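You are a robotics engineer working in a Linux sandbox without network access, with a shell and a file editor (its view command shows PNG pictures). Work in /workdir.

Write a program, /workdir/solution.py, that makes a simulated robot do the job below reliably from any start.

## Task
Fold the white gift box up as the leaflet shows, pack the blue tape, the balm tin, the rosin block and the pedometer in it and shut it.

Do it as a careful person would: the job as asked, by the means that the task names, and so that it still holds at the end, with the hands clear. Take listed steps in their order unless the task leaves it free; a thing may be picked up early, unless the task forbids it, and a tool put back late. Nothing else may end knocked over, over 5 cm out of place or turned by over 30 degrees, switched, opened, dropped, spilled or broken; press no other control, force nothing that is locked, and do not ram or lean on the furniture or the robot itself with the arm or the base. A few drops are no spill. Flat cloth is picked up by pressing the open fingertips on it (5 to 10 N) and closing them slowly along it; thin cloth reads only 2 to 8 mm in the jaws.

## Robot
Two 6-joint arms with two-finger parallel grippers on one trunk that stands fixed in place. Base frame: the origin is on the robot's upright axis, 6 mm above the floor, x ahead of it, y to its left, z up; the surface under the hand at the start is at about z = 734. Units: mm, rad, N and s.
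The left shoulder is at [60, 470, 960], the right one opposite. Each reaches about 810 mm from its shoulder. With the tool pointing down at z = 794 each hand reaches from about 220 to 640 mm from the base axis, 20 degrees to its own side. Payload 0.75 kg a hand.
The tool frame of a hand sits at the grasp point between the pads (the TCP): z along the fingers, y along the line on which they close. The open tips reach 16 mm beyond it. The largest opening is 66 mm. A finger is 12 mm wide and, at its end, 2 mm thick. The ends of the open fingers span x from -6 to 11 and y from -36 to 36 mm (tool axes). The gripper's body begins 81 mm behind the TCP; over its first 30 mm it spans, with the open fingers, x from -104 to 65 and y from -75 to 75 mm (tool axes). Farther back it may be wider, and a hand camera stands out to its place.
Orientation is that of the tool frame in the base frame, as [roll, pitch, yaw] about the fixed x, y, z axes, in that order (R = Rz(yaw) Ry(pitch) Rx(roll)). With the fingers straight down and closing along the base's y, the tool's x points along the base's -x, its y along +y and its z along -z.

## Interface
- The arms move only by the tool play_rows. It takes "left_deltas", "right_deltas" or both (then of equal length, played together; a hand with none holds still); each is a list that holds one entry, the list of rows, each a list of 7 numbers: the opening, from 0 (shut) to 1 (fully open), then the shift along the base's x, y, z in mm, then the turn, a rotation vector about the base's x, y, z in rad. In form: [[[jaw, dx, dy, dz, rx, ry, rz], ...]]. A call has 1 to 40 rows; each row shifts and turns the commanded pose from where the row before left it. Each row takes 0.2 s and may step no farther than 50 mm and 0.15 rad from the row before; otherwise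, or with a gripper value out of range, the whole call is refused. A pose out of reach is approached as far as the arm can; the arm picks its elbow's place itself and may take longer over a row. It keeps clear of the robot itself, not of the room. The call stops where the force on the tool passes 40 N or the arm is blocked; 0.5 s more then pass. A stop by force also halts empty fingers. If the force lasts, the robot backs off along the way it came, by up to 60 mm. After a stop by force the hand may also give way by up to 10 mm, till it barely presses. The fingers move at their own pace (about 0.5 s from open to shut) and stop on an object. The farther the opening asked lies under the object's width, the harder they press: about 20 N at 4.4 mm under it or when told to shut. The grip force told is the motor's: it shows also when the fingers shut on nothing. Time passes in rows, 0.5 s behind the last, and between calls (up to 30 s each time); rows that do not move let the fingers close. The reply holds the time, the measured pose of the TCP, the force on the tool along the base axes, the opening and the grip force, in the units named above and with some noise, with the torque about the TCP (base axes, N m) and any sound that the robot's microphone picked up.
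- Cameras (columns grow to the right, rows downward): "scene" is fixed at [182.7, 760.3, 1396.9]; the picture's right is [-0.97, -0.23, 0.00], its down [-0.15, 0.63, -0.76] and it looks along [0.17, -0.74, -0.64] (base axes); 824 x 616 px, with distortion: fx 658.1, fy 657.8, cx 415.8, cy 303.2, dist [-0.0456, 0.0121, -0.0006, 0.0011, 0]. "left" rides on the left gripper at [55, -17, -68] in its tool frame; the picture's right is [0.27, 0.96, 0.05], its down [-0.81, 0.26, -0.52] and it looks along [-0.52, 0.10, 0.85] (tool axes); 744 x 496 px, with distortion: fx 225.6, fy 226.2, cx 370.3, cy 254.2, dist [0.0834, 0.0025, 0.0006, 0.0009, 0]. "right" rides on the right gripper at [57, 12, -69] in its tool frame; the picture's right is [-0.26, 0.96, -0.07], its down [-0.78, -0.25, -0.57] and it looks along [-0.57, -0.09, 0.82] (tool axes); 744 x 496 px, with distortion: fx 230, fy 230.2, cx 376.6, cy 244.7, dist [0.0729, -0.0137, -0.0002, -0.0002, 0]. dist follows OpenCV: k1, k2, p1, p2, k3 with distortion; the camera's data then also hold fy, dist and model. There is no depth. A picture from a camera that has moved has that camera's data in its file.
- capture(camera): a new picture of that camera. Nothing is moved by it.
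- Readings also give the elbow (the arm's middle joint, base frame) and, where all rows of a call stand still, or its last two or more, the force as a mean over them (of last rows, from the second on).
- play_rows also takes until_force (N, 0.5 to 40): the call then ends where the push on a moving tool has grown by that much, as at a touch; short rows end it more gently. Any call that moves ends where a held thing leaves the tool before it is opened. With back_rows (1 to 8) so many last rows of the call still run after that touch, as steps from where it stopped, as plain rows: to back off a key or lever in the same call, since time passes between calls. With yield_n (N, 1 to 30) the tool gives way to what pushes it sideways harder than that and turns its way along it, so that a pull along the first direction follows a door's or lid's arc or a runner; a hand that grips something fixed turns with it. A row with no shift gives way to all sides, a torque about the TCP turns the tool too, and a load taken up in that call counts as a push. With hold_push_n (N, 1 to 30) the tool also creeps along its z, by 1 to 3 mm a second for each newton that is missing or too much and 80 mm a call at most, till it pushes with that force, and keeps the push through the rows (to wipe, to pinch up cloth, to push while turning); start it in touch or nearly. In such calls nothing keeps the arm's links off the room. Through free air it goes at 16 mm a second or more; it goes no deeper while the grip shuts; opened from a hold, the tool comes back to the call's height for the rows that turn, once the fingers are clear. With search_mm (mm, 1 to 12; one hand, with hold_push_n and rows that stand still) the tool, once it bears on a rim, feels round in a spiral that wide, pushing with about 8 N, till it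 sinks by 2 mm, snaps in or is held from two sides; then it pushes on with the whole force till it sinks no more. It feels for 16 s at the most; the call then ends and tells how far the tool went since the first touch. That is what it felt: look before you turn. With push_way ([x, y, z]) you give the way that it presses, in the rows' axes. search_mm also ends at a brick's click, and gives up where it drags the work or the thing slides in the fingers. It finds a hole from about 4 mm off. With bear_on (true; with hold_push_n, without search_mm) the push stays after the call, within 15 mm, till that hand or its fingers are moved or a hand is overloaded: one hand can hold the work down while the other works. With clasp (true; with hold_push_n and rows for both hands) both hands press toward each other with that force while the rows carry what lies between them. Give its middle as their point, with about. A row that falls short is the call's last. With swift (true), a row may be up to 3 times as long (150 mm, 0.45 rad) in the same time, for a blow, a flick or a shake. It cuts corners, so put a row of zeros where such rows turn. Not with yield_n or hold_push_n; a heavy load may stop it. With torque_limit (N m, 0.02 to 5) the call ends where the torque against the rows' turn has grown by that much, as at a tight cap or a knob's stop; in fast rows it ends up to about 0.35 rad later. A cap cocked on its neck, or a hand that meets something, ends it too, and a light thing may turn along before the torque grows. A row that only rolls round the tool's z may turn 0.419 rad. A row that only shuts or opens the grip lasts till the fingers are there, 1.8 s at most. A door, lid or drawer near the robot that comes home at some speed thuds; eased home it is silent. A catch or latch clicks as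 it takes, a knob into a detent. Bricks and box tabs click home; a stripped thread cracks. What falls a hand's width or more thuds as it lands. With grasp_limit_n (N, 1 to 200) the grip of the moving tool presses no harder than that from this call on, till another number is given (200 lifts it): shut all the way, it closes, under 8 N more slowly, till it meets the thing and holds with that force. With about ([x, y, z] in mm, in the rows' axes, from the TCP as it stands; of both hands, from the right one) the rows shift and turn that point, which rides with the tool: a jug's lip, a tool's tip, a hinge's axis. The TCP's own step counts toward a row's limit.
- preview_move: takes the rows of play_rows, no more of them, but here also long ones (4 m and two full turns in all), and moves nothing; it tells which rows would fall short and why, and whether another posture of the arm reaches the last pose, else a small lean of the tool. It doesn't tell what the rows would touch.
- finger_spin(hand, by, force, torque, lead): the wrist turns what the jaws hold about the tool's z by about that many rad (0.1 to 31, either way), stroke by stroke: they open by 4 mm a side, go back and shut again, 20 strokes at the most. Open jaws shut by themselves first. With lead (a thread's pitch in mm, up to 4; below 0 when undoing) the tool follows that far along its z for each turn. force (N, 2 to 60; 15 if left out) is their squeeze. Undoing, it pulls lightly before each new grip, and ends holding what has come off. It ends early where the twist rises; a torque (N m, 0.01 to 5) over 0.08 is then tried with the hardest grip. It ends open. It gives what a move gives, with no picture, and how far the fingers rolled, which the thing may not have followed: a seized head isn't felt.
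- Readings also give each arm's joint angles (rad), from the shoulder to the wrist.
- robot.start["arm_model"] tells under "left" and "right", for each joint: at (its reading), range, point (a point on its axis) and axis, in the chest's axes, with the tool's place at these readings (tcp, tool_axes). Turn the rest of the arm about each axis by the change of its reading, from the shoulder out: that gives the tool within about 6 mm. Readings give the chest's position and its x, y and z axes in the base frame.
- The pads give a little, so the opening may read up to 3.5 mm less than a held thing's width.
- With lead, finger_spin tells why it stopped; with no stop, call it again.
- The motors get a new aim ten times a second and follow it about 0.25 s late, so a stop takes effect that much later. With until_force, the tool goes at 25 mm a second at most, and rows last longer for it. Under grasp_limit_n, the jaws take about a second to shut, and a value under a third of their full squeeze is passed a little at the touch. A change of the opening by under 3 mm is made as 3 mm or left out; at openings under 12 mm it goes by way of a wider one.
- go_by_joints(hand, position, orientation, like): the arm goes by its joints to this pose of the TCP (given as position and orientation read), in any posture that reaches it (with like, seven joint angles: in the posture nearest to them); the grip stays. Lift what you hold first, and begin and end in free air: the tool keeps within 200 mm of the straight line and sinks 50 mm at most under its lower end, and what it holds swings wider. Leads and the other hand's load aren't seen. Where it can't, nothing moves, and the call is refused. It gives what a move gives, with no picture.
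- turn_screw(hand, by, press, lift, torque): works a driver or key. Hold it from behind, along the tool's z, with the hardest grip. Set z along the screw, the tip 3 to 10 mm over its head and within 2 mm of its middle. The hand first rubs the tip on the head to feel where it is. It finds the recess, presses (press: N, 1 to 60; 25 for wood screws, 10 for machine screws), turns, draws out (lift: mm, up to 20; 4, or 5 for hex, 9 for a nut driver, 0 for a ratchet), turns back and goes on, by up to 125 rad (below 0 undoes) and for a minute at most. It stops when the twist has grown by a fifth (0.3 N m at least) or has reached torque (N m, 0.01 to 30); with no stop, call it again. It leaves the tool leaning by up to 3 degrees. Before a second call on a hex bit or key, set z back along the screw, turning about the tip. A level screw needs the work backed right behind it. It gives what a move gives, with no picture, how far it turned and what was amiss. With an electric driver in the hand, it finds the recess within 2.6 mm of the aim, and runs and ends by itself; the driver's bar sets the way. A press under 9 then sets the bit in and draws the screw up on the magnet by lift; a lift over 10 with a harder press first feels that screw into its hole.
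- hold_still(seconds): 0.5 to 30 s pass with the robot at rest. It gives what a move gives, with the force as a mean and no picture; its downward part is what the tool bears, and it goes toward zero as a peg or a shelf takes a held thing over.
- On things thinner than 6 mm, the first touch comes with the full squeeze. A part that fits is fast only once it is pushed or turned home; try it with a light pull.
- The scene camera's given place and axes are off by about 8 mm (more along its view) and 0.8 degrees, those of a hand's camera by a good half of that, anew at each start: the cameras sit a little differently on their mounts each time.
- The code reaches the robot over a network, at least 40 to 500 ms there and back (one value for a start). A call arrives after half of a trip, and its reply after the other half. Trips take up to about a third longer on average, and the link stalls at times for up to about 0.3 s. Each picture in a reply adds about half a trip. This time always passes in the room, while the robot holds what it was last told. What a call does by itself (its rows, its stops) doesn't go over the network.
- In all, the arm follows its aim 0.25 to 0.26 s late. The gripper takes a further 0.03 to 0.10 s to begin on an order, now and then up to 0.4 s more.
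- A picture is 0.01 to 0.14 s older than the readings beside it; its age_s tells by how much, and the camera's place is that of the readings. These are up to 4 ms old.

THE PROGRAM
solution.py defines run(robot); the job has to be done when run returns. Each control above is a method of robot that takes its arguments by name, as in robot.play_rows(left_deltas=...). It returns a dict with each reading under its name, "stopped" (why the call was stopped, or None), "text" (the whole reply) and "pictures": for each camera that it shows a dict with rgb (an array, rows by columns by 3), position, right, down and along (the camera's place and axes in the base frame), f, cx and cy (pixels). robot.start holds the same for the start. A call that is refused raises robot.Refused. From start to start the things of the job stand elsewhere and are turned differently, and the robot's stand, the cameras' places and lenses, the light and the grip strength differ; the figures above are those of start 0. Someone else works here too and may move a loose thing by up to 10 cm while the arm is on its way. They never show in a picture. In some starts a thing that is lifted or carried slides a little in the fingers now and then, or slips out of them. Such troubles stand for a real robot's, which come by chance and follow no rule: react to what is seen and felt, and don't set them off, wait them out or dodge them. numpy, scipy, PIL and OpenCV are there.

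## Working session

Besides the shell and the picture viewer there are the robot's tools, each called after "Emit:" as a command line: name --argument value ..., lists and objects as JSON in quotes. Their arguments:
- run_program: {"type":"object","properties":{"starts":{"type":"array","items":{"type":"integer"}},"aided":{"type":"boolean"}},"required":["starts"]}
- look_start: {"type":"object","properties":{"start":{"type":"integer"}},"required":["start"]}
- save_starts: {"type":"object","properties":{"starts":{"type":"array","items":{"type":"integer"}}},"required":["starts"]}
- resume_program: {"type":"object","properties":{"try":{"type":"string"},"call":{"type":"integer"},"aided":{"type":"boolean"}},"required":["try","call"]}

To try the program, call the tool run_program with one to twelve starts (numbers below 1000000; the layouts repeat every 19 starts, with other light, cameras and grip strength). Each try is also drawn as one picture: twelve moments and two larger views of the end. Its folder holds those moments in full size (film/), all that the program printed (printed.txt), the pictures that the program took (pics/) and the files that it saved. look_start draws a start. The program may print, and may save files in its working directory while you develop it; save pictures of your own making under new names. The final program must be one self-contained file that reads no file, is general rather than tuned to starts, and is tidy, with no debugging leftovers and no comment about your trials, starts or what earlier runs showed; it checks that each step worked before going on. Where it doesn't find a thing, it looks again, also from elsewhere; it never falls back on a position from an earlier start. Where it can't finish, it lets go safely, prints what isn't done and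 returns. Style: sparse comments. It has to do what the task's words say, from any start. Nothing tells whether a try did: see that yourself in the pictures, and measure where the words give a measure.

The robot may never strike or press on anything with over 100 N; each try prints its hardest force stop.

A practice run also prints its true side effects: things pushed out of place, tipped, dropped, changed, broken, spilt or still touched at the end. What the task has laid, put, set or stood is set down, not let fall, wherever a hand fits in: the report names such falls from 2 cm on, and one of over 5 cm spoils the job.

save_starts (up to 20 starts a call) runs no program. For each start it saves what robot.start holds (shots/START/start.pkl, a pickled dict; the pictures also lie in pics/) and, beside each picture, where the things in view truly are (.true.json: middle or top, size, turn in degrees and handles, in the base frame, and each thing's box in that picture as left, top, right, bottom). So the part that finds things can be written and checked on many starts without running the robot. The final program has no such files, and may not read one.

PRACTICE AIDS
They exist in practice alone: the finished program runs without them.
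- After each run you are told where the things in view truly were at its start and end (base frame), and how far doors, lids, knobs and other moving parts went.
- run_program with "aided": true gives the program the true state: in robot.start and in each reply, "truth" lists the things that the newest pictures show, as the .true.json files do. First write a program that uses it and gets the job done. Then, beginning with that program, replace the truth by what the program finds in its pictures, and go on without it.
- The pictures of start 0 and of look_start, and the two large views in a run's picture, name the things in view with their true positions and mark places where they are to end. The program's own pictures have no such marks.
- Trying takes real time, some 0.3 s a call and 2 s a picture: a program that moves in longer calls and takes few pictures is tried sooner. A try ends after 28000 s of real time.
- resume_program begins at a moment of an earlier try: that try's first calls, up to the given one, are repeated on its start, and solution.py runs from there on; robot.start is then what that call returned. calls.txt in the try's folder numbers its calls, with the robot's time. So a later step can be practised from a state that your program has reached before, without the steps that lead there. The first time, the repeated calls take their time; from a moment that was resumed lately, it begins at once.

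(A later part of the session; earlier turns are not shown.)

```bash
cd /workdir && cat src/00_head.py src/10_arm.py
```

```text
"""Fold a flat mailer box, pack four goods in it and shut it, with two soft arms."""
from itertools import product

import cv2
import numpy as np
from scipy.ndimage import map_coordinates
from scipy.spatial.distance import cdist
from scipy.spatial.transform import Rotation

X, Y, Z = np.eye(3)
HANDS = ("left", "right")
rad, deg = np.radians, np.degrees


class Failed(Exception):
    """A step could not be done."""


# ---------------------------------------------------------------- geometry

def vec(*v):
    return np.array(v, float)


def norm(v):
    return np.linalg.norm(v, axis=-1)


def unit(v):
    v = np.asarray(v, float)
    return v / np.maximum(norm(v), 1e-9)[..., None]


def rot(w):
    return cv2.Rodrigues(np.asarray(w, float))[0]


def rotvec(R):
    return Rotation.from_matrix(R).as_rotvec()


def pose(R=np.eye(3), p=(0, 0, 0)):
    T = np.eye(4)
    T[:3, :3], T[:3, 3] = R, p
    return T


def shift(*p):
    return pose(p=p)


def twist(x):
    return pose(rot(x[:3]), x[3:6])


def untwist(T):
    return np.r_[rotvec(T[:3, :3]), T[:3, 3]]


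def inv(T):
    return pose(T[:3, :3].T, -T[:3, :3].T @ T[:3, 3])


def apply(T, P):
    return np.asarray(P, float) @ T[:3, :3].T + T[:3, 3]


def turn(point, axis, degrees):
    R = rot(np.asarray(axis, float) * rad(degrees))
    return pose(R, point - R @ point)


def level(x, y, z, yaw):
    return pose(rot(Z * yaw), (x, y, z))


def heading(T):
    return np.arctan2(T[1, 0], T[0, 0])


def blend(A, B, t):
    R = rot(rotvec(B[:3, :3] @ A[:3, :3].T) * t) @ A[:3, :3]
    return pose(R, A[:3, 3] + (B[:3, 3] - A[:3, 3]) * t)


def gap(A, B):
    return norm(B[:3, 3] - A[:3, 3]), norm(rotvec(B[:3, :3] @ A[:3, :3].T))


def tool(p, spin=0, lean=(0, 0)):
    """Fingertips at p, pointing down. The jaws close along y turned by spin degrees;
    the hand's body leans toward +x and +y by the two lean angles."""
    return pose(rot(rad([-lean[1], lean[0], 0])) @ rot(Z * rad(spin)) @ rot(Y * np.pi), p)


# ---------------------------------------------------------------- arms

UPPER, FORE, HAND, BEND = 305.85, 300.0, 215.74, 0.19595
TIP = 16.0
OPEN = 66.0
FREE = np.zeros(6)
DEAD_BAND = vec(3, 19, 7, 2.5, 6, 4) * 1e-3
STIFFNESS = vec(300, 265, 227, 78, 37, 30)
SAG = vec(0, -3.4, -2.6, -3, -3, 0) * 1e-3


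class Arm:
    """Kinematics, calibration and friction model of one arm. Poses are those of the fingertips."""

    busy = False

    def __init__(self, name, start):
        model = start["arm_model"][name]
        self.name = name
        self.side = 1 if name == "left" else -1
        self.shoulder = np.add(model["point"][1], start["chest position"])
        self.limits = np.array(model["range"])[[0, 1, 3, 4, 5, 6]] + [0.07, -0.07]
        self.limits[2, 0], self.limits[4, 0] = 0.42, 0.16
        self.offset = np.zeros(6)
        self.read(start)
        self.bracket = inv(self.fk(self.q)) @ camera_pose(start["pictures"][name])
        self.mount = np.zeros(6)
        self.jaw = self.width
        # How each joint lags its aim: by a dead band, by sag under weight, and by a drifting rest.
        self.servo = np.r_[DEAD_BAND, SAG, np.zeros(6)]
        self.servo_cov = np.diag(np.r_[0.2 * DEAD_BAND, SAG * [0, 0.15, 0.4, 1, 1, 0], np.zeros(6)] ** 2)
        self.lose_aim()

    def read(self, reply):
        R = Rotation.from_euler("xyz", reply[self.name + "_orientation"]).as_matrix()
        self.q = self.ik(pose(R, reply[self.name + "_position"]) @ shift(0, 0, TIP))
        self.width = reply[self.name + "_width"]

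    def lose_aim(self):
        self.goal, self.way, self.force, self.synced = self.q, np.zeros(6), FREE, False
        self.aim = self.fk(self.q + self.lag_terms(self.q) @ self.servo)

    def chain(self, q):
        A = rot(Z * q[0])
        elbow = self.shoulder + A @ rot(Y * (q[1] + BEND))[:, 2] * UPPER
        B = A @ rot(Y * (q[1] + q[2]))
        wrist = elbow + B[:, 2] * FORE
        C = B @ rot(Z * q[3])
        R = C @ rot(Y * q[4]) @ rot(Z * q[5])
        axes = np.array([Z, A[:, 1], A[:, 1], B[:, 2], C[:, 1], R[:, 2]])
        points = np.array([self.shoulder, self.shoulder, elbow, wrist, wrist, wrist])
        return pose(R, wrist + R[:, 2] * HAND), axes, points

    def fk(self, q):
        return self.chain(q)[0]

    def ik(self, T):
        w = T[:3, 3] - T[:3, 2] * HAND - self.shoulder
        d = min(norm(w), UPPER + FORE - 1e-3)
        waist, slope = np.arctan2(w[1], w[0]), np.arccos(w[2] / norm(w))
        upper = slope - np.arccos((UPPER ** 2 + d * d - FORE ** 2) / (2 * UPPER * d)) - BEND
        fore = slope + np.arccos((FORE ** 2 + d * d - UPPER ** 2) / (2 * FORE * d))
        M = (rot(Z * waist) @ rot(Y * fore)).T @ T[:3, :3]
        return vec(waist, upper, fore - upper, np.arctan2(M[1, 2], M[0, 2]),
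                   np.arccos(np.clip(M[2, 2], -1, 1)), np.arctan2(M[2, 1], -M[2, 0]))

    def joints(self, T):
        return self.ik(T) - self.offset

    def margin(self, q):
        return min((q - self.limits[:, 0]).min(), (self.limits[:, 1] - q).min())

    @property
    def rest(self):
        return tool((330, 300 * self.side, 1020), -30 * self.side)

    @property
    def at(self):
        return self.fk(self.q + self.offset)

    @property
    def target(self):
        return self.fk(self.goal + self.offset)

    def lag_terms(self, q):
        T, axes, points = self.chain(q)
        weights = ((2, 7.8, (points[1] + 2 * points[2]) / 3), (3, 7.4, 0.4 * points[2] + 0.6 * points[3]),
                   (6, 7.0, apply(T, (-20, 0, -121))))
        load = sum((np.arange(6) < joints) * (axes * np.cross(middle - points, -Z * weight)).sum(1) / 1000
                   for joints, weight, middle in weights)
        return np.hstack([np.diag(self.way), np.diag(load), np.eye(6)])

    def strain(self, q, force):
        """How far the joints' goals lie beyond q when the fingertips exert this force and torque (N mm)."""
        T, axes, points = self.chain(q)
        return (np.c_[np.cross(axes, T[:3, 3] - points), axes] / 1000 / STIFFNESS[:, None]) @ force

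    @property
    def push(self):
        """The force at the fingertips, from how far the joints are held back."""
        held = self.goal + self.strain(self.goal, self.force) - self.q
        return np.linalg.lstsq(self.strain(self.q, np.eye(6, 3)), held, rcond=None)[0]

    def learn_lag(self, moved):
        self.servo_cov[12:, 12:] += np.eye(6) * (0.0004 + 0.001 * min(moved, 0.5)) ** 2
        sliding = abs(self.way) > 0.99
        H = self.lag_terms(self.q)[sliding]
        miss = (self.ik(self.aim) - self.q)[sliding] - H @ self.servo
        S = H @ self.servo_cov @ H.T + np.eye(len(H)) * 0.0025 ** 2
        gain = self.servo_cov @ H.T @ np.linalg.inv(S)
        self.servo += gain @ miss
        self.servo_cov -= gain @ H @ self.servo_cov

    def aims(self, q, force):
        """Aims that bring the joints to q; where a joint reverses, its dead band is taken up first."""
        old, new, before = self.goal + self.strain(self.goal, self.force), q + self.strain(q, force), self.way
        self.way = np.clip(before + (new - old) / 0.0004, -1, 1)
        reverses = (abs(self.way - before) * DEAD_BAND).max() > 0.009
        steps = [old, new] if reverses and abs(new - old).max() < 0.05 else [new]
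        self.goal, self.force = q, force
        return [self.fk(s + self.lag_terms(s) @ self.servo) for s in steps]

    def row(self, T, jaw):
        A, B = self.aim @ shift(0, 0, -TIP), T @ shift(0, 0, -TIP)
        self.aim, self.jaw = T, jaw
        return np.r_[np.clip(jaw / OPEN, 0, 1), B[:3, 3] - A[:3, 3], rotvec(B[:3, :3] @ A[:3, :3].T)].tolist()

    def line(self, stops, step):
        """Samples along straight lines through stops: a pose, or with it a jaw and a force to exert."""
        last, samples = (self.target, self.jaw, self.force), []
        for stop in stops:
            stop = stop if isinstance(stop, tuple) else (stop,)
            stop += (None, last[1], FREE)[len(stop):]
            stop = stop[0], stop[1], np.r_[stop[2], FREE][:6]
            mm, angle = gap(last[0], stop[0])
            n = int(max(mm / step, angle / min(0.1, step * 0.02), abs(stop[1] - last[1]) / step / 2,
                        norm((stop[2] - last[2])[:3]) / 4, 0.01) + 0.999)
            samples += [(self.joints(blend(last[0], stop[0], t)), last[1] + (stop[1] - last[1]) * t,
                         last[2] + (stop[2] - last[2]) * t) for t in np.arange(1, n + 1) / n]
            last = stop
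        return samples

    def sweep(self, ways, jaw):
        samples = []
        for a, b in zip([self.goal] + ways, ways):
            n = int(max(abs(b - a).max() / 0.11, gap(self.fk(a), self.fk(b))[0] / 28) + 0.99)
            samples += [a + (b - a) * t for t in np.arange(1, n + 1) / max(n, 1)]
        samples = [self.goal] + samples + [ways[-1]]
        samples[-2] = 0.3 * samples[max(-3, -len(samples))] + 0.7 * ways[-1]
        return [(q, jaw, FREE) for q in samples[1:]]

class Rig:
    """Plays joint paths on the robot."""

    def __init__(self, robot):
        self.robot = robot
        self.left, self.right = self.arms = [Arm(name, robot.start) for name in HANDS]
        self.sounds = []

    def play(self, paths, free=True, **options):
        for arm, path in paths.items():
            if min(arm.margin(q) for q, *_ in path) < min(0, arm.margin(arm.goal)) - 0.02:
                raise Failed(f"a pose is out of the {arm.name} arm's reach")
        began = {arm: arm.goal for arm in paths}
        rows = {arm: [] for arm in paths}
        for i in range(max(map(len, paths.values())) + 1):
            now = {arm: path[min(i, len(path) - 1)] for arm, path in paths.items()}
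            aims = {arm: arm.aims(*now[arm][::2]) for arm in paths}
            for k in range(-max(map(len, aims.values())), 0):
                legs = {arm: (arm.aim, a[k] if len(a) >= -k else arm.aim) for arm, a in aims.items()}
                n = int(max((gap(*leg) / vec(42, 0.145)).max() for leg in legs.values())) + 1
                for arm, leg in legs.items():
                    rows[arm] += [arm.row(blend(*leg, j / n), now[arm][1]) for j in range(1, n + 1)]
        for i in range(0, max(map(len, rows.values())), 40):
            reply = self.robot.play_rows(**{a.name + "_deltas": [r[i:i + 40]] for a, r in rows.items()}, **options)
            for arm in self.arms:
                arm.read(reply)
            self.sounds += [line for line in reply["text"].splitlines() if "click" in line or "thud" in line]
            if reply["stopped"] or "out of reach" in reply["text"]:
                for arm in paths:
                    arm.lose_aim()
                raise Failed(f"a move was cut short ({reply['stopped'] or 'out of reach'})")
        if free:
            for arm in paths:
                arm.learn_lag(abs(arm.goal - began[arm]).max())

    def move(self, arm, *stops, step=12, free=True, **options):
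        self.play({arm: arm.line(stops, step)}, free, **options)

    def work(self, arm, *stops, step=3, **options):
        self.move(arm, *stops, step=step, free=False, **options)

    def swing(self, arm, ways, jaw):
        self.play({arm: arm.sweep(ways, jaw)}, arm.synced)
        if not arm.synced:
            self.sync(arm)

    def settle(self, arm, within=1.5):
        goal = arm.goal
        for _ in range(3):
            if gap(arm.at, arm.target)[0] < within:
                break
            arm.goal = np.where(abs(goal - arm.q) > 0.0015, arm.q, goal)
            self.play({arm: [(goal, arm.jaw, arm.force)]})

    def grip(self, arm, jaw, **options):
        self.play({arm: [(arm.goal, jaw, arm.force)] * 3}, False, **options)

    def press(self, arm, force):
        self.work(arm, (arm.target, arm.jaw, force))

    def sync(self, arm):
        """Rows are relative, so give the robot one absolute aim. It refuses close to the other hand."""
        T = arm.aim @ shift(0, 0, -TIP)
        angles = Rotation.from_matrix(T[:3, :3]).as_euler("xyz")
        try:
            arm.read(self.robot.go_by_joints(hand=arm.name, position=T[:3, 3].tolist(), orientation=angles.tolist()))
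            arm.goal, arm.way, arm.synced = arm.q, np.zeros(6), True
        except self.robot.Refused:
            arm.synced = False
```

```bash
cd /workdir && cat src/20_view.py src/30_box.py src/40_survey.py
```

```text
# ---------------------------------------------------------------- pictures

def camera_pose(picture):
    axes = np.column_stack([picture["right"], picture["down"], picture["along"]])
    return pose(Rotation.from_matrix(axes).as_matrix(), picture["position"])


class View:
    """One picture, with the joints and jaw of the arm that took it."""

    def __init__(self, picture, arm=None):
        self.rgb = cv2.GaussianBlur(np.asarray(picture["rgb"], np.float32), (0, 0), 0.7)
        self.red = self.rgb[..., 0]
        self.focal = vec(picture["f"], picture.get("fy", picture["f"]))
        self.centre = vec(picture["cx"], picture["cy"])
        self.dist = np.asarray(picture.get("dist", np.zeros(5)), float)
        self.arm = arm
        if arm:
            self.q, self.width = arm.q, arm.width

    def project(self, P):
        k1, k2, p1, p2, k3 = self.dist
        flat = P[..., :2] / np.maximum(P[..., 2:], 1e-3)
        x, y = np.moveaxis(flat, -1, 0)
        r2 = x * x + y * y
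        k = 1 + r2 * (k1 + r2 * (k2 + r2 * k3))
        bent = np.stack([x * k + 2 * p1 * x * y + p2 * (r2 + 2 * x * x),
                         y * k + p1 * (r2 + 2 * y * y) + 2 * p2 * x * y], -1)
        return np.where(r2[..., None] < 4, bent, np.clip(flat, -20, 20) * 2) * self.focal + self.centre

    def rays(self, uv):
        bent = (np.asarray(uv, float).reshape(-1, 1, 2) - self.centre) / self.focal
        flat = cv2.undistortPointsIter(bent, np.eye(3), self.dist, None, None, (cv2.TERM_CRITERIA_COUNT, 20, 0))
        return np.column_stack([flat[:, 0], np.ones(len(flat))])


def sample(image, uv):
    return map_coordinates(image, [uv[..., 1], uv[..., 0]], order=1, cval=np.nan)


def edge_normals(view, P, along, outward):
    uv = view.project(P)
    n = unit(view.project(P + 0.1 * along) - uv)[:, ::-1] * [-1, 1]
    return uv, n * np.sign((n * (view.project(P + 0.1 * outward) - uv)).sum(1))[:, None]


def seek_edges(image, uv, n, reach, darkest=0):
    """The steepest fall in brightness along each normal: found, and where."""
    k = np.arange(-reach - 1, reach + 1.01, 0.5)
    v = sample(image, uv[:, None] + n[:, None] * k[:, None])
    fall = np.nan_to_num(v[:, :-4] - v[:, 4:])
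    lit = (v > darkest).astype(np.uint8)
    fall *= cv2.erode(lit, np.ones((1, 15), np.uint8))[:, 2:-2]
    j = (fall * np.exp(-0.5 * (k[2:-2] / reach) ** 2)).argmax(1)
    found = (j > 0) & (j < fall.shape[1] - 1)
    a, b, c = (fall[np.arange(len(j)), np.clip(j + i, 0, fall.shape[1] - 1)] for i in (-1, 0, 1))
    at = k[j + 2] + np.clip(0.25 * (c - a) / np.maximum(2 * b - a - c, 1e-3), -0.75, 0.75)
    return found & (b > 16), uv + n * at[:, None]


def edge_points(segments, spacing):
    """Points, and directions there, spread along line segments."""
    points, along = [], []
    for a, b in segments:
        n = int(norm(b - a) / spacing)
        for t in (np.arange(n) + 0.5) / max(n, 1):
            points.append(a + (b - a) * t)
            along.append(unit(b - a))
    return np.array(points), np.array(along)


def solve(miss, x, spread, soft, rounds=3):
    """Robust least squares with a prior of the given spread around zero. Gives x, misses and Jacobian."""
    for _ in range(rounds):
        r = miss(x)
        J = np.column_stack([miss(x + step) - r for step in np.diag(spread * 1e-3)]) * 1e3
        w = 1 / (soft ** 2 + r ** 2)
        x = x - spread * np.linalg.solve(J.T * w @ J + np.eye(len(x)), J.T @ (w * r) + x / spread)
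    return x, miss(x), J / spread


def fit_edges(view, image, T, edges, reaches, spread, darkest=0):
    """Refine T, a rigid shape's pose in the camera. Also gives the fit's weights and the points that agree."""
    P, along, outward = edges
    x = np.zeros(6)
    for reach in reaches:
        M = twist(x) @ T
        uv, n = edge_normals(view, apply(M, P), along @ M[:3, :3].T, outward @ M[:3, :3].T)
        ok, seen = seek_edges(image, uv, n, reach, darkest)

        def miss(x):
            return ((view.project(apply(twist(x) @ T, P[ok])) - seen[ok]) * n[ok]).sum(1)

        x, r, J = solve(miss, x, spread, max(reach / 5, 0.6))
    ok[ok] = close = abs(r) < 0.9
    return twist(x) @ T, J[close].T @ J[close], ok


# ---------------------------------------------------------------- the box

# Box frame: origin in the middle of the floor panel, y toward the lid. Outlines are given for x > 0.
CARD = 3.0
HALF_OUTLINE = [
    (0, -187.3), (27.2, -187.3), (29.2, -190.4), (60.4, -190.4), (62.4, -187.3), (75.9, -187.3), (78.8, -141.5),
    (78.8, -134.5), (84.6, -134.5), (84.6, -143.2), (117.8, -143.2), (127.8, -122.7), (127.8, -83), (129.6, -83),
    (129.6, 83), (127.8, 83), (127.8, 118.8), (117.6, 138.9), (84.7, 138.9), (84.7, 135), (77.7, 135),
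    (77.7, 140.9), (86.3, 143.1), (97.6, 151.7), (108.2, 167.8), (117.1, 184.7), (117.1, 275.8), (78, 291.2),
    (77.8, 298), (72.3, 298), (60.6, 337.7), (0, 337.7)]
HALF_SLOT = [(26.6, -82), (26.6, -77.8), (63, -77.8), (63, -82), (26.6, -82)]

# Panel: its parent, a point on its crease, the way it lies from there, and its outline.
PANELS = {"floor": (None, (0, 0), (0, 1), [(81.5, -86.6), (81.5, 86.6)]),
          "front": ("floor", (0, -86.6), (0, -1), [(83, -134.6), (83, -86.6)]),
          "top": ("front", (0, -134.6), (0, -1), [(78.8, -141.5), (78.8, -134.6)]),
          "inner": ("top", (0, -141.5), (0, -1), [(75.9, -187.3), (78.8, -141.5)]),
          "back": ("floor", (0, 86.6), (0, 1), [(81.5, 86.6), (81.5, 134.4)]),
          "lid": ("back", (0, 134.4), (0, 1), [(77.6, 134.4), (77.6, 297.5)]),
          "flap": ("lid", (0, 297.5), (0, 1), [(72.3, 297.5), (60.6, 337.7)])}
for *_, half in PANELS.values():
    half += [(-x, y) for x, y in half[::-1]]
for hand, s in zip(HANDS, (-1, 1)):
    for name, parent, (x, y), (u, v), outline in (
            ("side", "floor", (81.5, 0), (1, 0), [(81.5, -83), (129.6, -83), (129.6, 83), (81.5, 83)]),
            ("front ear", hand + " side", (106, -83.1), (0, -1), [(84.6, -83)] + HALF_OUTLINE[9:13]),
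            ("back ear", hand + " side", (106, 83.2), (0, 1), HALF_OUTLINE[15:19] + [(84.7, 83)]),
            ("wing", "lid", (77.6, 230), (1, 0), HALF_OUTLINE[21:28])):
        PANELS[f"{hand} {name}"] = parent, (s * x, y), (s * u, v), [(s * x, y) for x, y in outline[::s]]


def grid(outline):
    outline = np.array(outline, float)
    rim = np.vstack([np.linspace(a, b, int(norm(b - a) / 14) + 2) for a, b in zip(outline, np.roll(outline, 1, 0))])
    rings = np.linspace(0, 1, int(np.ptp(outline, axis=0).min() / 30) + 2)[1:]
    return np.insert(np.vstack([rim.mean(0) + (rim - rim.mean(0)) * k for k in rings]), 2, 0, 1)


GRIDS = {name: grid(panel[3]) for name, panel in PANELS.items()}


def crease(name):
    """Frame on a panel's crease in the flat blank: x points away from the panel, z up."""
    _, point, way, _ = PANELS[name]
    return level(*point, 0, np.arctan2(-way[1], -way[0]))


class Box:
    """Where the box is and how far each crease is folded, in degrees."""

    def __init__(self, place, angles=None):
        self.place = place
        self.angles = dict(angles or dict.fromkeys(PANELS, 0.0))

    def frame(self, name):
        """Takes a panel's points from the flat blank to where they are now."""
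        parent, point, way, _ = PANELS[name]
        if parent is None:
            return self.place
        return self.frame(parent) @ turn(vec(*point, 0), (way[1], -way[0], 0), self.angles[name])

    def crease(self, name):
        return self.frame(PANELS[name][0]) @ crease(name)

    def balls(self, names=PANELS):
        P = np.vstack([apply(self.frame(name), GRIDS[name]) for name in names])
        return np.c_[P, np.full(len(P), 3.0)]


def blank_edges():
    lines = [np.insert(np.array(line, float), 2, CARD / 2, 1) for line in (HALF_OUTLINE, HALF_SLOT)]
    lines += [line[::-1] * [-1, 1, 1] for line in lines]
    P, along = edge_points([(a, b) for line in lines for a, b in zip(line, line[1:]) if norm(b - a) > 9], 2.5)
    return P, along, np.cross(along, Z)


BLANK = blank_edges()


def search_blank(view, camera, z, yaws, near=None):
    """The place on the plane at height z where the picture's edges best match the flat blank."""
    cell, half = 4.0, 90
    xs, ys = np.meshgrid(np.arange(0, 900, cell), np.arange(-700, 900, cell), indexing="ij")
    top = sample(view.red, view.project(apply(inv(camera), np.stack([xs, ys, xs * 0 + z], -1))))
    top = np.log(np.where(top > 40, top, np.nan))
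    slope = np.nan_to_num(np.stack(np.gradient(top), -1))
    slope = cv2.GaussianBlur((slope / np.hypot(norm(slope), 0.12)[..., None]).astype(np.float32), (0, 0), 2)
    slope = cv2.copyMakeBorder(slope, half, half, half, half, cv2.BORDER_CONSTANT)
    allowed = True if near is None else np.hypot(xs - near[0], ys - near[1]) < 70
    best = []
    for yaw in yaws:
        R = rot(Z * yaw)
        shape = np.zeros((2 * half + 1, 2 * half + 1, 2), np.float32)
        i, j = np.round(BLANK[0] @ R.T / cell).astype(int).T[:2] + half
        np.add.at(shape, (i, j), -(BLANK[2] @ R.T)[:, :2])
        score = cv2.matchTemplate(slope, shape, cv2.TM_CCORR) * allowed
        k = score.argmax()
        best.append((score.flat[k], xs.flat[k], ys.flat[k], z, yaw))
    return level(*max(best)[1:])


def fit_blank(view, T, reaches=(20, 14, 9, 6, 4, 3, 2)):
    """The flat blank's pose in the camera and the weights of that fit, or None where it does not match."""
    T, weights, ok = fit_edges(view, view.red, T, BLANK, reaches, vec(0.05, 0.05, 0.05, 20, 20, 20), darkest=35)
    if ok.sum() < 200:
        return None
    uv = view.project(apply(T, BLANK[0]))
    lit = sample(cv2.erode(view.red, np.ones((7, 7))), uv) > 45
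    return (T, weights) if (ok & lit).sum() > 0.6 * lit.sum() else None


# ---------------------------------------------------------------- calibration

class Survey:
    """Calibrates joints and cameras against pictures of the flat blank and touches on it."""

    ARM_SPREAD = np.r_[[0.03] * 3, [0.06] * 3, [0.007] * 3, 4, 4, 6]
    SCENE_SPREAD = np.r_[[0.015] * 3, 10, 10, 20]
    PLAY = np.diag(vec(0.002, 0.002, 0.002, 0.5, 0.5, 0.4) ** 2)

    def __init__(self, rig):
        self.arms = rig.arms
        self.scene_given = camera_pose(rig.robot.start["pictures"]["scene"])
        self.scene = self.scene_given
        self.places, self.sightings, self.touches = [], [], []
        self.z = 742.0

    @property
    def box(self):
        x, y, yaw = self.places[-1]
        return level(x, y, self.z, yaw)

    def camera(self, arm, q=None):
        if arm is None:
            return self.scene
        return arm.fk((arm.q if q is None else q) + arm.offset) @ arm.bracket @ twist(arm.mount)

    def new_place(self, T):
        self.places.append(vec(T[0, 3], T[1, 3], heading(T)))

    def add(self, view, T, weights):
        cov = np.linalg.inv(weights / 4 + np.eye(6) * 1e-6) + self.PLAY
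        q = view.q if view.arm else None
        self.sightings.append((view.arm, q, len(self.places) - 1, inv(T), np.linalg.cholesky(np.linalg.inv(cov)).T))
        self.adjust()

    def adjust(self):
        places, z = np.array(self.places), self.z

        def miss(x):
            for arm, part in zip(self.arms, x[:24].reshape(2, 12)):
                arm.offset, arm.mount = part[:6], part[6:]
            self.scene = self.scene_given @ twist(x[24:30])
            self.z = z + x[30]
            self.places = list(places + x[31:].reshape(-1, 3))
            boxes = [level(p[0], p[1], self.z, p[2]) for p in self.places]
            seen = [W @ untwist(inv(self.camera(arm, q)) @ boxes[i] @ T) for arm, q, i, T, W in self.sightings]
            felt = [(arm.fk(q + arm.offset)[2, 3] - self.z - CARD / 2) / 0.3 for arm, q in self.touches]
            return np.concatenate(seen + [felt])

        x = np.concatenate([np.r_[a.offset, a.mount] for a in self.arms]
                           + [untwist(inv(self.scene_given) @ self.scene), np.zeros(1 + places.size)])
        spread = np.r_[self.ARM_SPREAD, self.ARM_SPREAD, self.SCENE_SPREAD, 20, [50, 50, 0.2] * len(places)]
        for soft in (12, 4, 1.5):
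            x, self.misses, _ = solve(miss, x, spread * 1.5, soft, 2)
```

```bash
cd /workdir && cat src/45_room.py src/50_job.py
```

```text
# ---------------------------------------------------------------- planning

# Balls (x, y, z, radius) that cover a hand and one finger, measured from the fingertips.
PALM = np.array([(x, y, -104, 17) for x in (-14, 14) for y in (-62, -31, 0, 31, 62)] + [
    (56, 0, -98, 20), (-86, 0, -133, 29), (-50, 0, -128, 24), (0, 0, -140, 36), (0, 0, -180, 34), (0, 0, -216, 40)], float)
FINGER = np.array([(0, 2, -7, 6), (0, 5, -19, 9), (-9, 7, -34, 9), (9, 7, -34, 9), (-15, 11, -52, 12),
                   (15, 11, -52, 12), (-19, 15, -74, 15), (19, 15, -74, 15)], float)
TRUNK_X, TRUNK_Z = 180, 833


def balls(arm, q, jaw):
    T, _, points = arm.chain(q + arm.offset)
    finger = FINGER + (0, jaw / 2, 0, 0)
    hand = np.vstack([finger, finger * (1, -1, 1, 1), PALM])
    forearm = [np.r_[points[3] + (points[2] - points[3]) * t, 36] for t in (0.2, 0.4, 0.6, 0.8)]
    return np.vstack([np.c_[apply(T, hand[:, :3]), hand[:, 3]], forearm])


def clearance(A, B):
    return (cdist(A[:, :3], B[:, :3]) - A[:, 3:] - B[:, 3]).min() if len(B) else 999.0


def tight(room, wanted):
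    """A cost that is 0 with the wanted room, 1 with none, and steep beyond."""
    return max(0, 1 - room / wanted) ** 2


class Option:
    """One way for an arm to do a stroke, given as (pose, jaw) stops, with what speaks against it."""

    def __init__(self, arm, stops, cost=0.0, **choices):
        self.__dict__.update(choices, arm=arm, stops=stops, cost=cost)


class Planner(Rig):
    """Chooses postures and free paths that keep clear of the robot, the room and the box."""

    def __init__(self, robot):
        super().__init__(robot)
        self.box, self.table, self.things = None, 0.0, np.zeros((0, 4))

    def other(self, arm):
        return self.arms[arm is self.left]

    def body(self, arm):
        return balls(arm, arm.q, arm.width)

    def room(self, B):
        trunk = np.maximum(B[:, 0] - TRUNK_X, B[:, 2] - TRUNK_Z) - B[:, 3]
        table = (B[:, 2] - B[:, 3] - self.table)[B[:, 3] > 15]
        return min(trunk.min(), table.min() + 8, clearance(B, self.things))

    def rate(self, options, keep=40):
        """The best of the options, with the costs of reach and of nearness to the room added."""
        for option in options:
            arm = option.arm
            option.q = np.array([arm.joints(stop[0]) for stop in option.stops])
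            turns = abs(np.diff(option.q, axis=0)).max(initial=0)
            option.cost += tight(min(map(arm.margin, option.q)), 0.16) + max(0, turns - 0.7) ** 2 * 4
            option.cost += max(0, abs(option.q[:, 3]).max() - 1.3)
        rated = []
        for option in sorted(options, key=lambda o: o.cost)[:3 * keep]:
            option.balls = np.vstack([balls(option.arm, q, stop[1]) for q, stop in zip(option.q, option.stops)])
            option.cost += tight(self.room(option.balls), 16)
            rated.append(option)
        return sorted(rated, key=lambda o: o.cost)[:keep]

    def choose(self, options, others=None, worst=2.5):
        """The best option, or the best pair of options for the two arms."""
        options = self.rate(options)
        partners = self.rate(others) if others else [Option(None, [], balls=self.body(self.other(options[0].arm)))]
        cost, pair = np.inf, None
        for a, b in sorted(product(options, partners), key=lambda p: p[0].cost + p[1].cost):
            if a.cost + b.cost < cost and (c := a.cost + b.cost + tight(clearance(a.balls, b.balls), 16)) < cost:
                cost, pair = c, (a, b)
        self.cost = cost
        if cost > worst:
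            raise Failed("there is no room for the hands")
        return pair if others else pair[0]

    def route(self, arm, T, jaw):
        """Joint waypoints to T through free air, or None."""
        q, other = arm.joints(T), self.body(self.other(arm))
        card = self.box.balls() if self.box else np.zeros((0, 4))

        def room(q):
            B = balls(arm, q, max(jaw, arm.jaw))
            return min(self.room(B), clearance(B, other), clearance(B, card), B[0, 2] - self.table, 20)

        def over(T, height, back):
            away = unit((arm.shoulder - T[:3, 3]) * (0.3, 1, 0)) * back
            q = arm.joints(shift(*away[:2], max(0, self.table + height - T[2, 3])) @ T)
            return np.clip(q, *arm.limits.T)

        if clearance(balls(arm, q, jaw), other) < 0:
            return None
        needed, best = min(room(arm.goal), room(q)) - 3, (-np.inf, None)
        for back, height in product((0, 50, 110, 170), (0, 70, 110, 160, 220, 290)):
            ways = [arm.goal, over(arm.target, height, back), over(T, height, back), q]
            free = min(room(a + (b - a) * t) for a, b in zip(ways, ways[1:])
                       for t in np.linspace(0, 1, int((abs(b - a) * (25, 25, 20, 8, 10, 5)).max()) + 2))
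            best = max(best, (free, ways[1:]), key=lambda b: b[0])
            if free >= needed:
                break
        return best[1] if best[0] >= min(needed, 2) else None

    def goto(self, arm, T, jaw):
        other = self.other(arm)
        ways = self.route(arm, T, jaw)
        if not other.busy and (not ways or clearance(balls(arm, ways[-1], jaw), self.body(other)) < 25):
            self.swing(other, self.route(other, other.rest, other.jaw) or [other.goal], other.jaw)
            ways = self.route(arm, T, jaw)
        if not ways:
            raise Failed(f"the {arm.name} hand has no free way")
        self.swing(arm, ways, jaw)

    def approach(self, arm, T, jaw, height=60, short=10):
        """Come down on T from above, and stop a little short of it."""
        self.goto(arm, shift(0, 0, height) @ T, jaw)
        arm.busy = True
        self.move(arm, shift(0, 0, short) @ T)
        self.settle(arm)

    def leave(self, arm, height=60, jaw=None):
        self.work(arm, (shift(0, 0, height) @ arm.target, arm.jaw if jaw is None else jaw), step=12)
        arm.busy = False
        self.sync(arm)

    def park(self, arm):
        self.goto(arm, arm.rest, OPEN)


# ---------------------------------------------------------------- the job

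class Job(Planner):
    STEPS = ("find_blank", "calibrate_both")

    def __init__(self, robot):
        super().__init__(robot)
        self.survey = Survey(self)

    def look(self, arm=None):
        name = arm.name if arm else "scene"
        return View(self.robot.capture(camera=name)["pictures"][name], arm)

    def adopt_survey(self):
        self.box, self.table = Box(self.survey.box), self.survey.z - CARD / 2

    def spot_blank(self, view):
        camera = self.survey.camera(view.arm)
        found = fit_blank(view, inv(camera) @ search_blank(view, camera, self.survey.z, rad(np.arange(-180, 180, 4))))
        if found:
            self.survey.new_place(camera @ found[0])
            self.survey.add(view, *found)
            self.adopt_survey()
        return bool(found)

    def sight_blank(self, arm):
        view, camera = self.look(arm), self.survey.camera(arm)
        found = fit_blank(view, inv(camera) @ self.survey.box)
        if not found:
            yaws = heading(self.survey.box) + rad(np.arange(-9, 10, 3))
            found = fit_blank(view, inv(camera) @ search_blank(view, camera, self.survey.z, yaws, self.survey.box[:2, 3]))
        if found:
            self.survey.add(view, *found)
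            self.adopt_survey()
        return bool(found)

    def find_blank(self):
        if self.spot_blank(View(self.robot.start["pictures"]["scene"])):
            return
        raise Failed("the flat box was not found")

    def viewpoints(self, arm, count):
        """Varied postures from which the hand's camera sees much of the blank."""
        rng, options = np.random.default_rng(1), []
        for _ in range(3000):
            p = apply(self.survey.box, rng.uniform((-90, -260, 55), (50, 200, 170)))
            T = tool(p, rng.uniform(-180, 180), rng.uniform(-32, 32, 2))
            q, body = arm.joints(T), apply(T, (-20, 0, -110))
            rays = unit(apply(inv(T @ arm.bracket) @ self.survey.box, BLANK[0][::8]))
            seen = (abs(rays[:, 0]) < 1.3 * rays[:, 2]) & (abs(rays[:, 1] / rays[:, 2] + 0.45) < 0.5)
            if (arm.margin(q) > 0.12 and abs(q[3]) < 1.3 and seen.mean() > 0.45
                    and body[0] > 280 and apply(inv(self.survey.box), body)[0] < 90):
                options.append(q)
        options = np.array(options)
        chosen = [options[norm(options - np.median(options, 0)).argmin()]]
        while len(chosen) < count:
            apart = norm((options[:, None] - chosen) * [3, 3, 2, 2, 1.5, 0.8]).min(1)
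            chosen.append(options[apart.argmax()])
        return [arm.fk(q + arm.offset) for q in chosen[:1] + sorted(chosen[1:], key=lambda q: q[5])]

    def touch(self, arm, T):
        """Lower the shut fingertips from above T until they rest on something."""
        self.move(arm, (shift(0, 0, 25) @ T, 0), shift(0, 0, 16) @ T)
        self.settle(arm)
        for height in np.arange(12, -25, -4):
            before = arm.at[2, 3]
            self.work(arm, shift(0, 0, height) @ T, step=2)
            if before - arm.at[2, 3] < 1.5 and arm.at[2, 3] - arm.target[2, 3] > 3:
                return
        raise Failed("the fingertips did not meet the card")

    def calibrate(self, arm):
        for T in self.viewpoints(arm, 9):
            self.goto(arm, T, OPEN)
            print(self.sight_blank(arm), gap(arm.at, arm.target)*vec(1,1000), end=' ')
        print('\n',arm.servo*1000)
        T = self.survey.box @ tool((-20, -40 + 40 * arm.side, CARD / 2), -40 * arm.side)
        self.goto(arm, shift(0, 0, 70) @ T, 0)
        self.touch(arm, T)
        self.survey.touches.append((arm, arm.q))
        self.survey.adjust()
        self.adopt_survey()
        print(arm.offset*1000, arm.mount, self.survey.z, self.survey.places, np.sqrt(np.mean(self.survey.misses**2)))
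        self.move(arm, shift(0, 0, 100) @ arm.target)
        self.park(arm)

    def calibrate_both(self):
        self.calibrate(self.left)
        self.calibrate(self.right)
```

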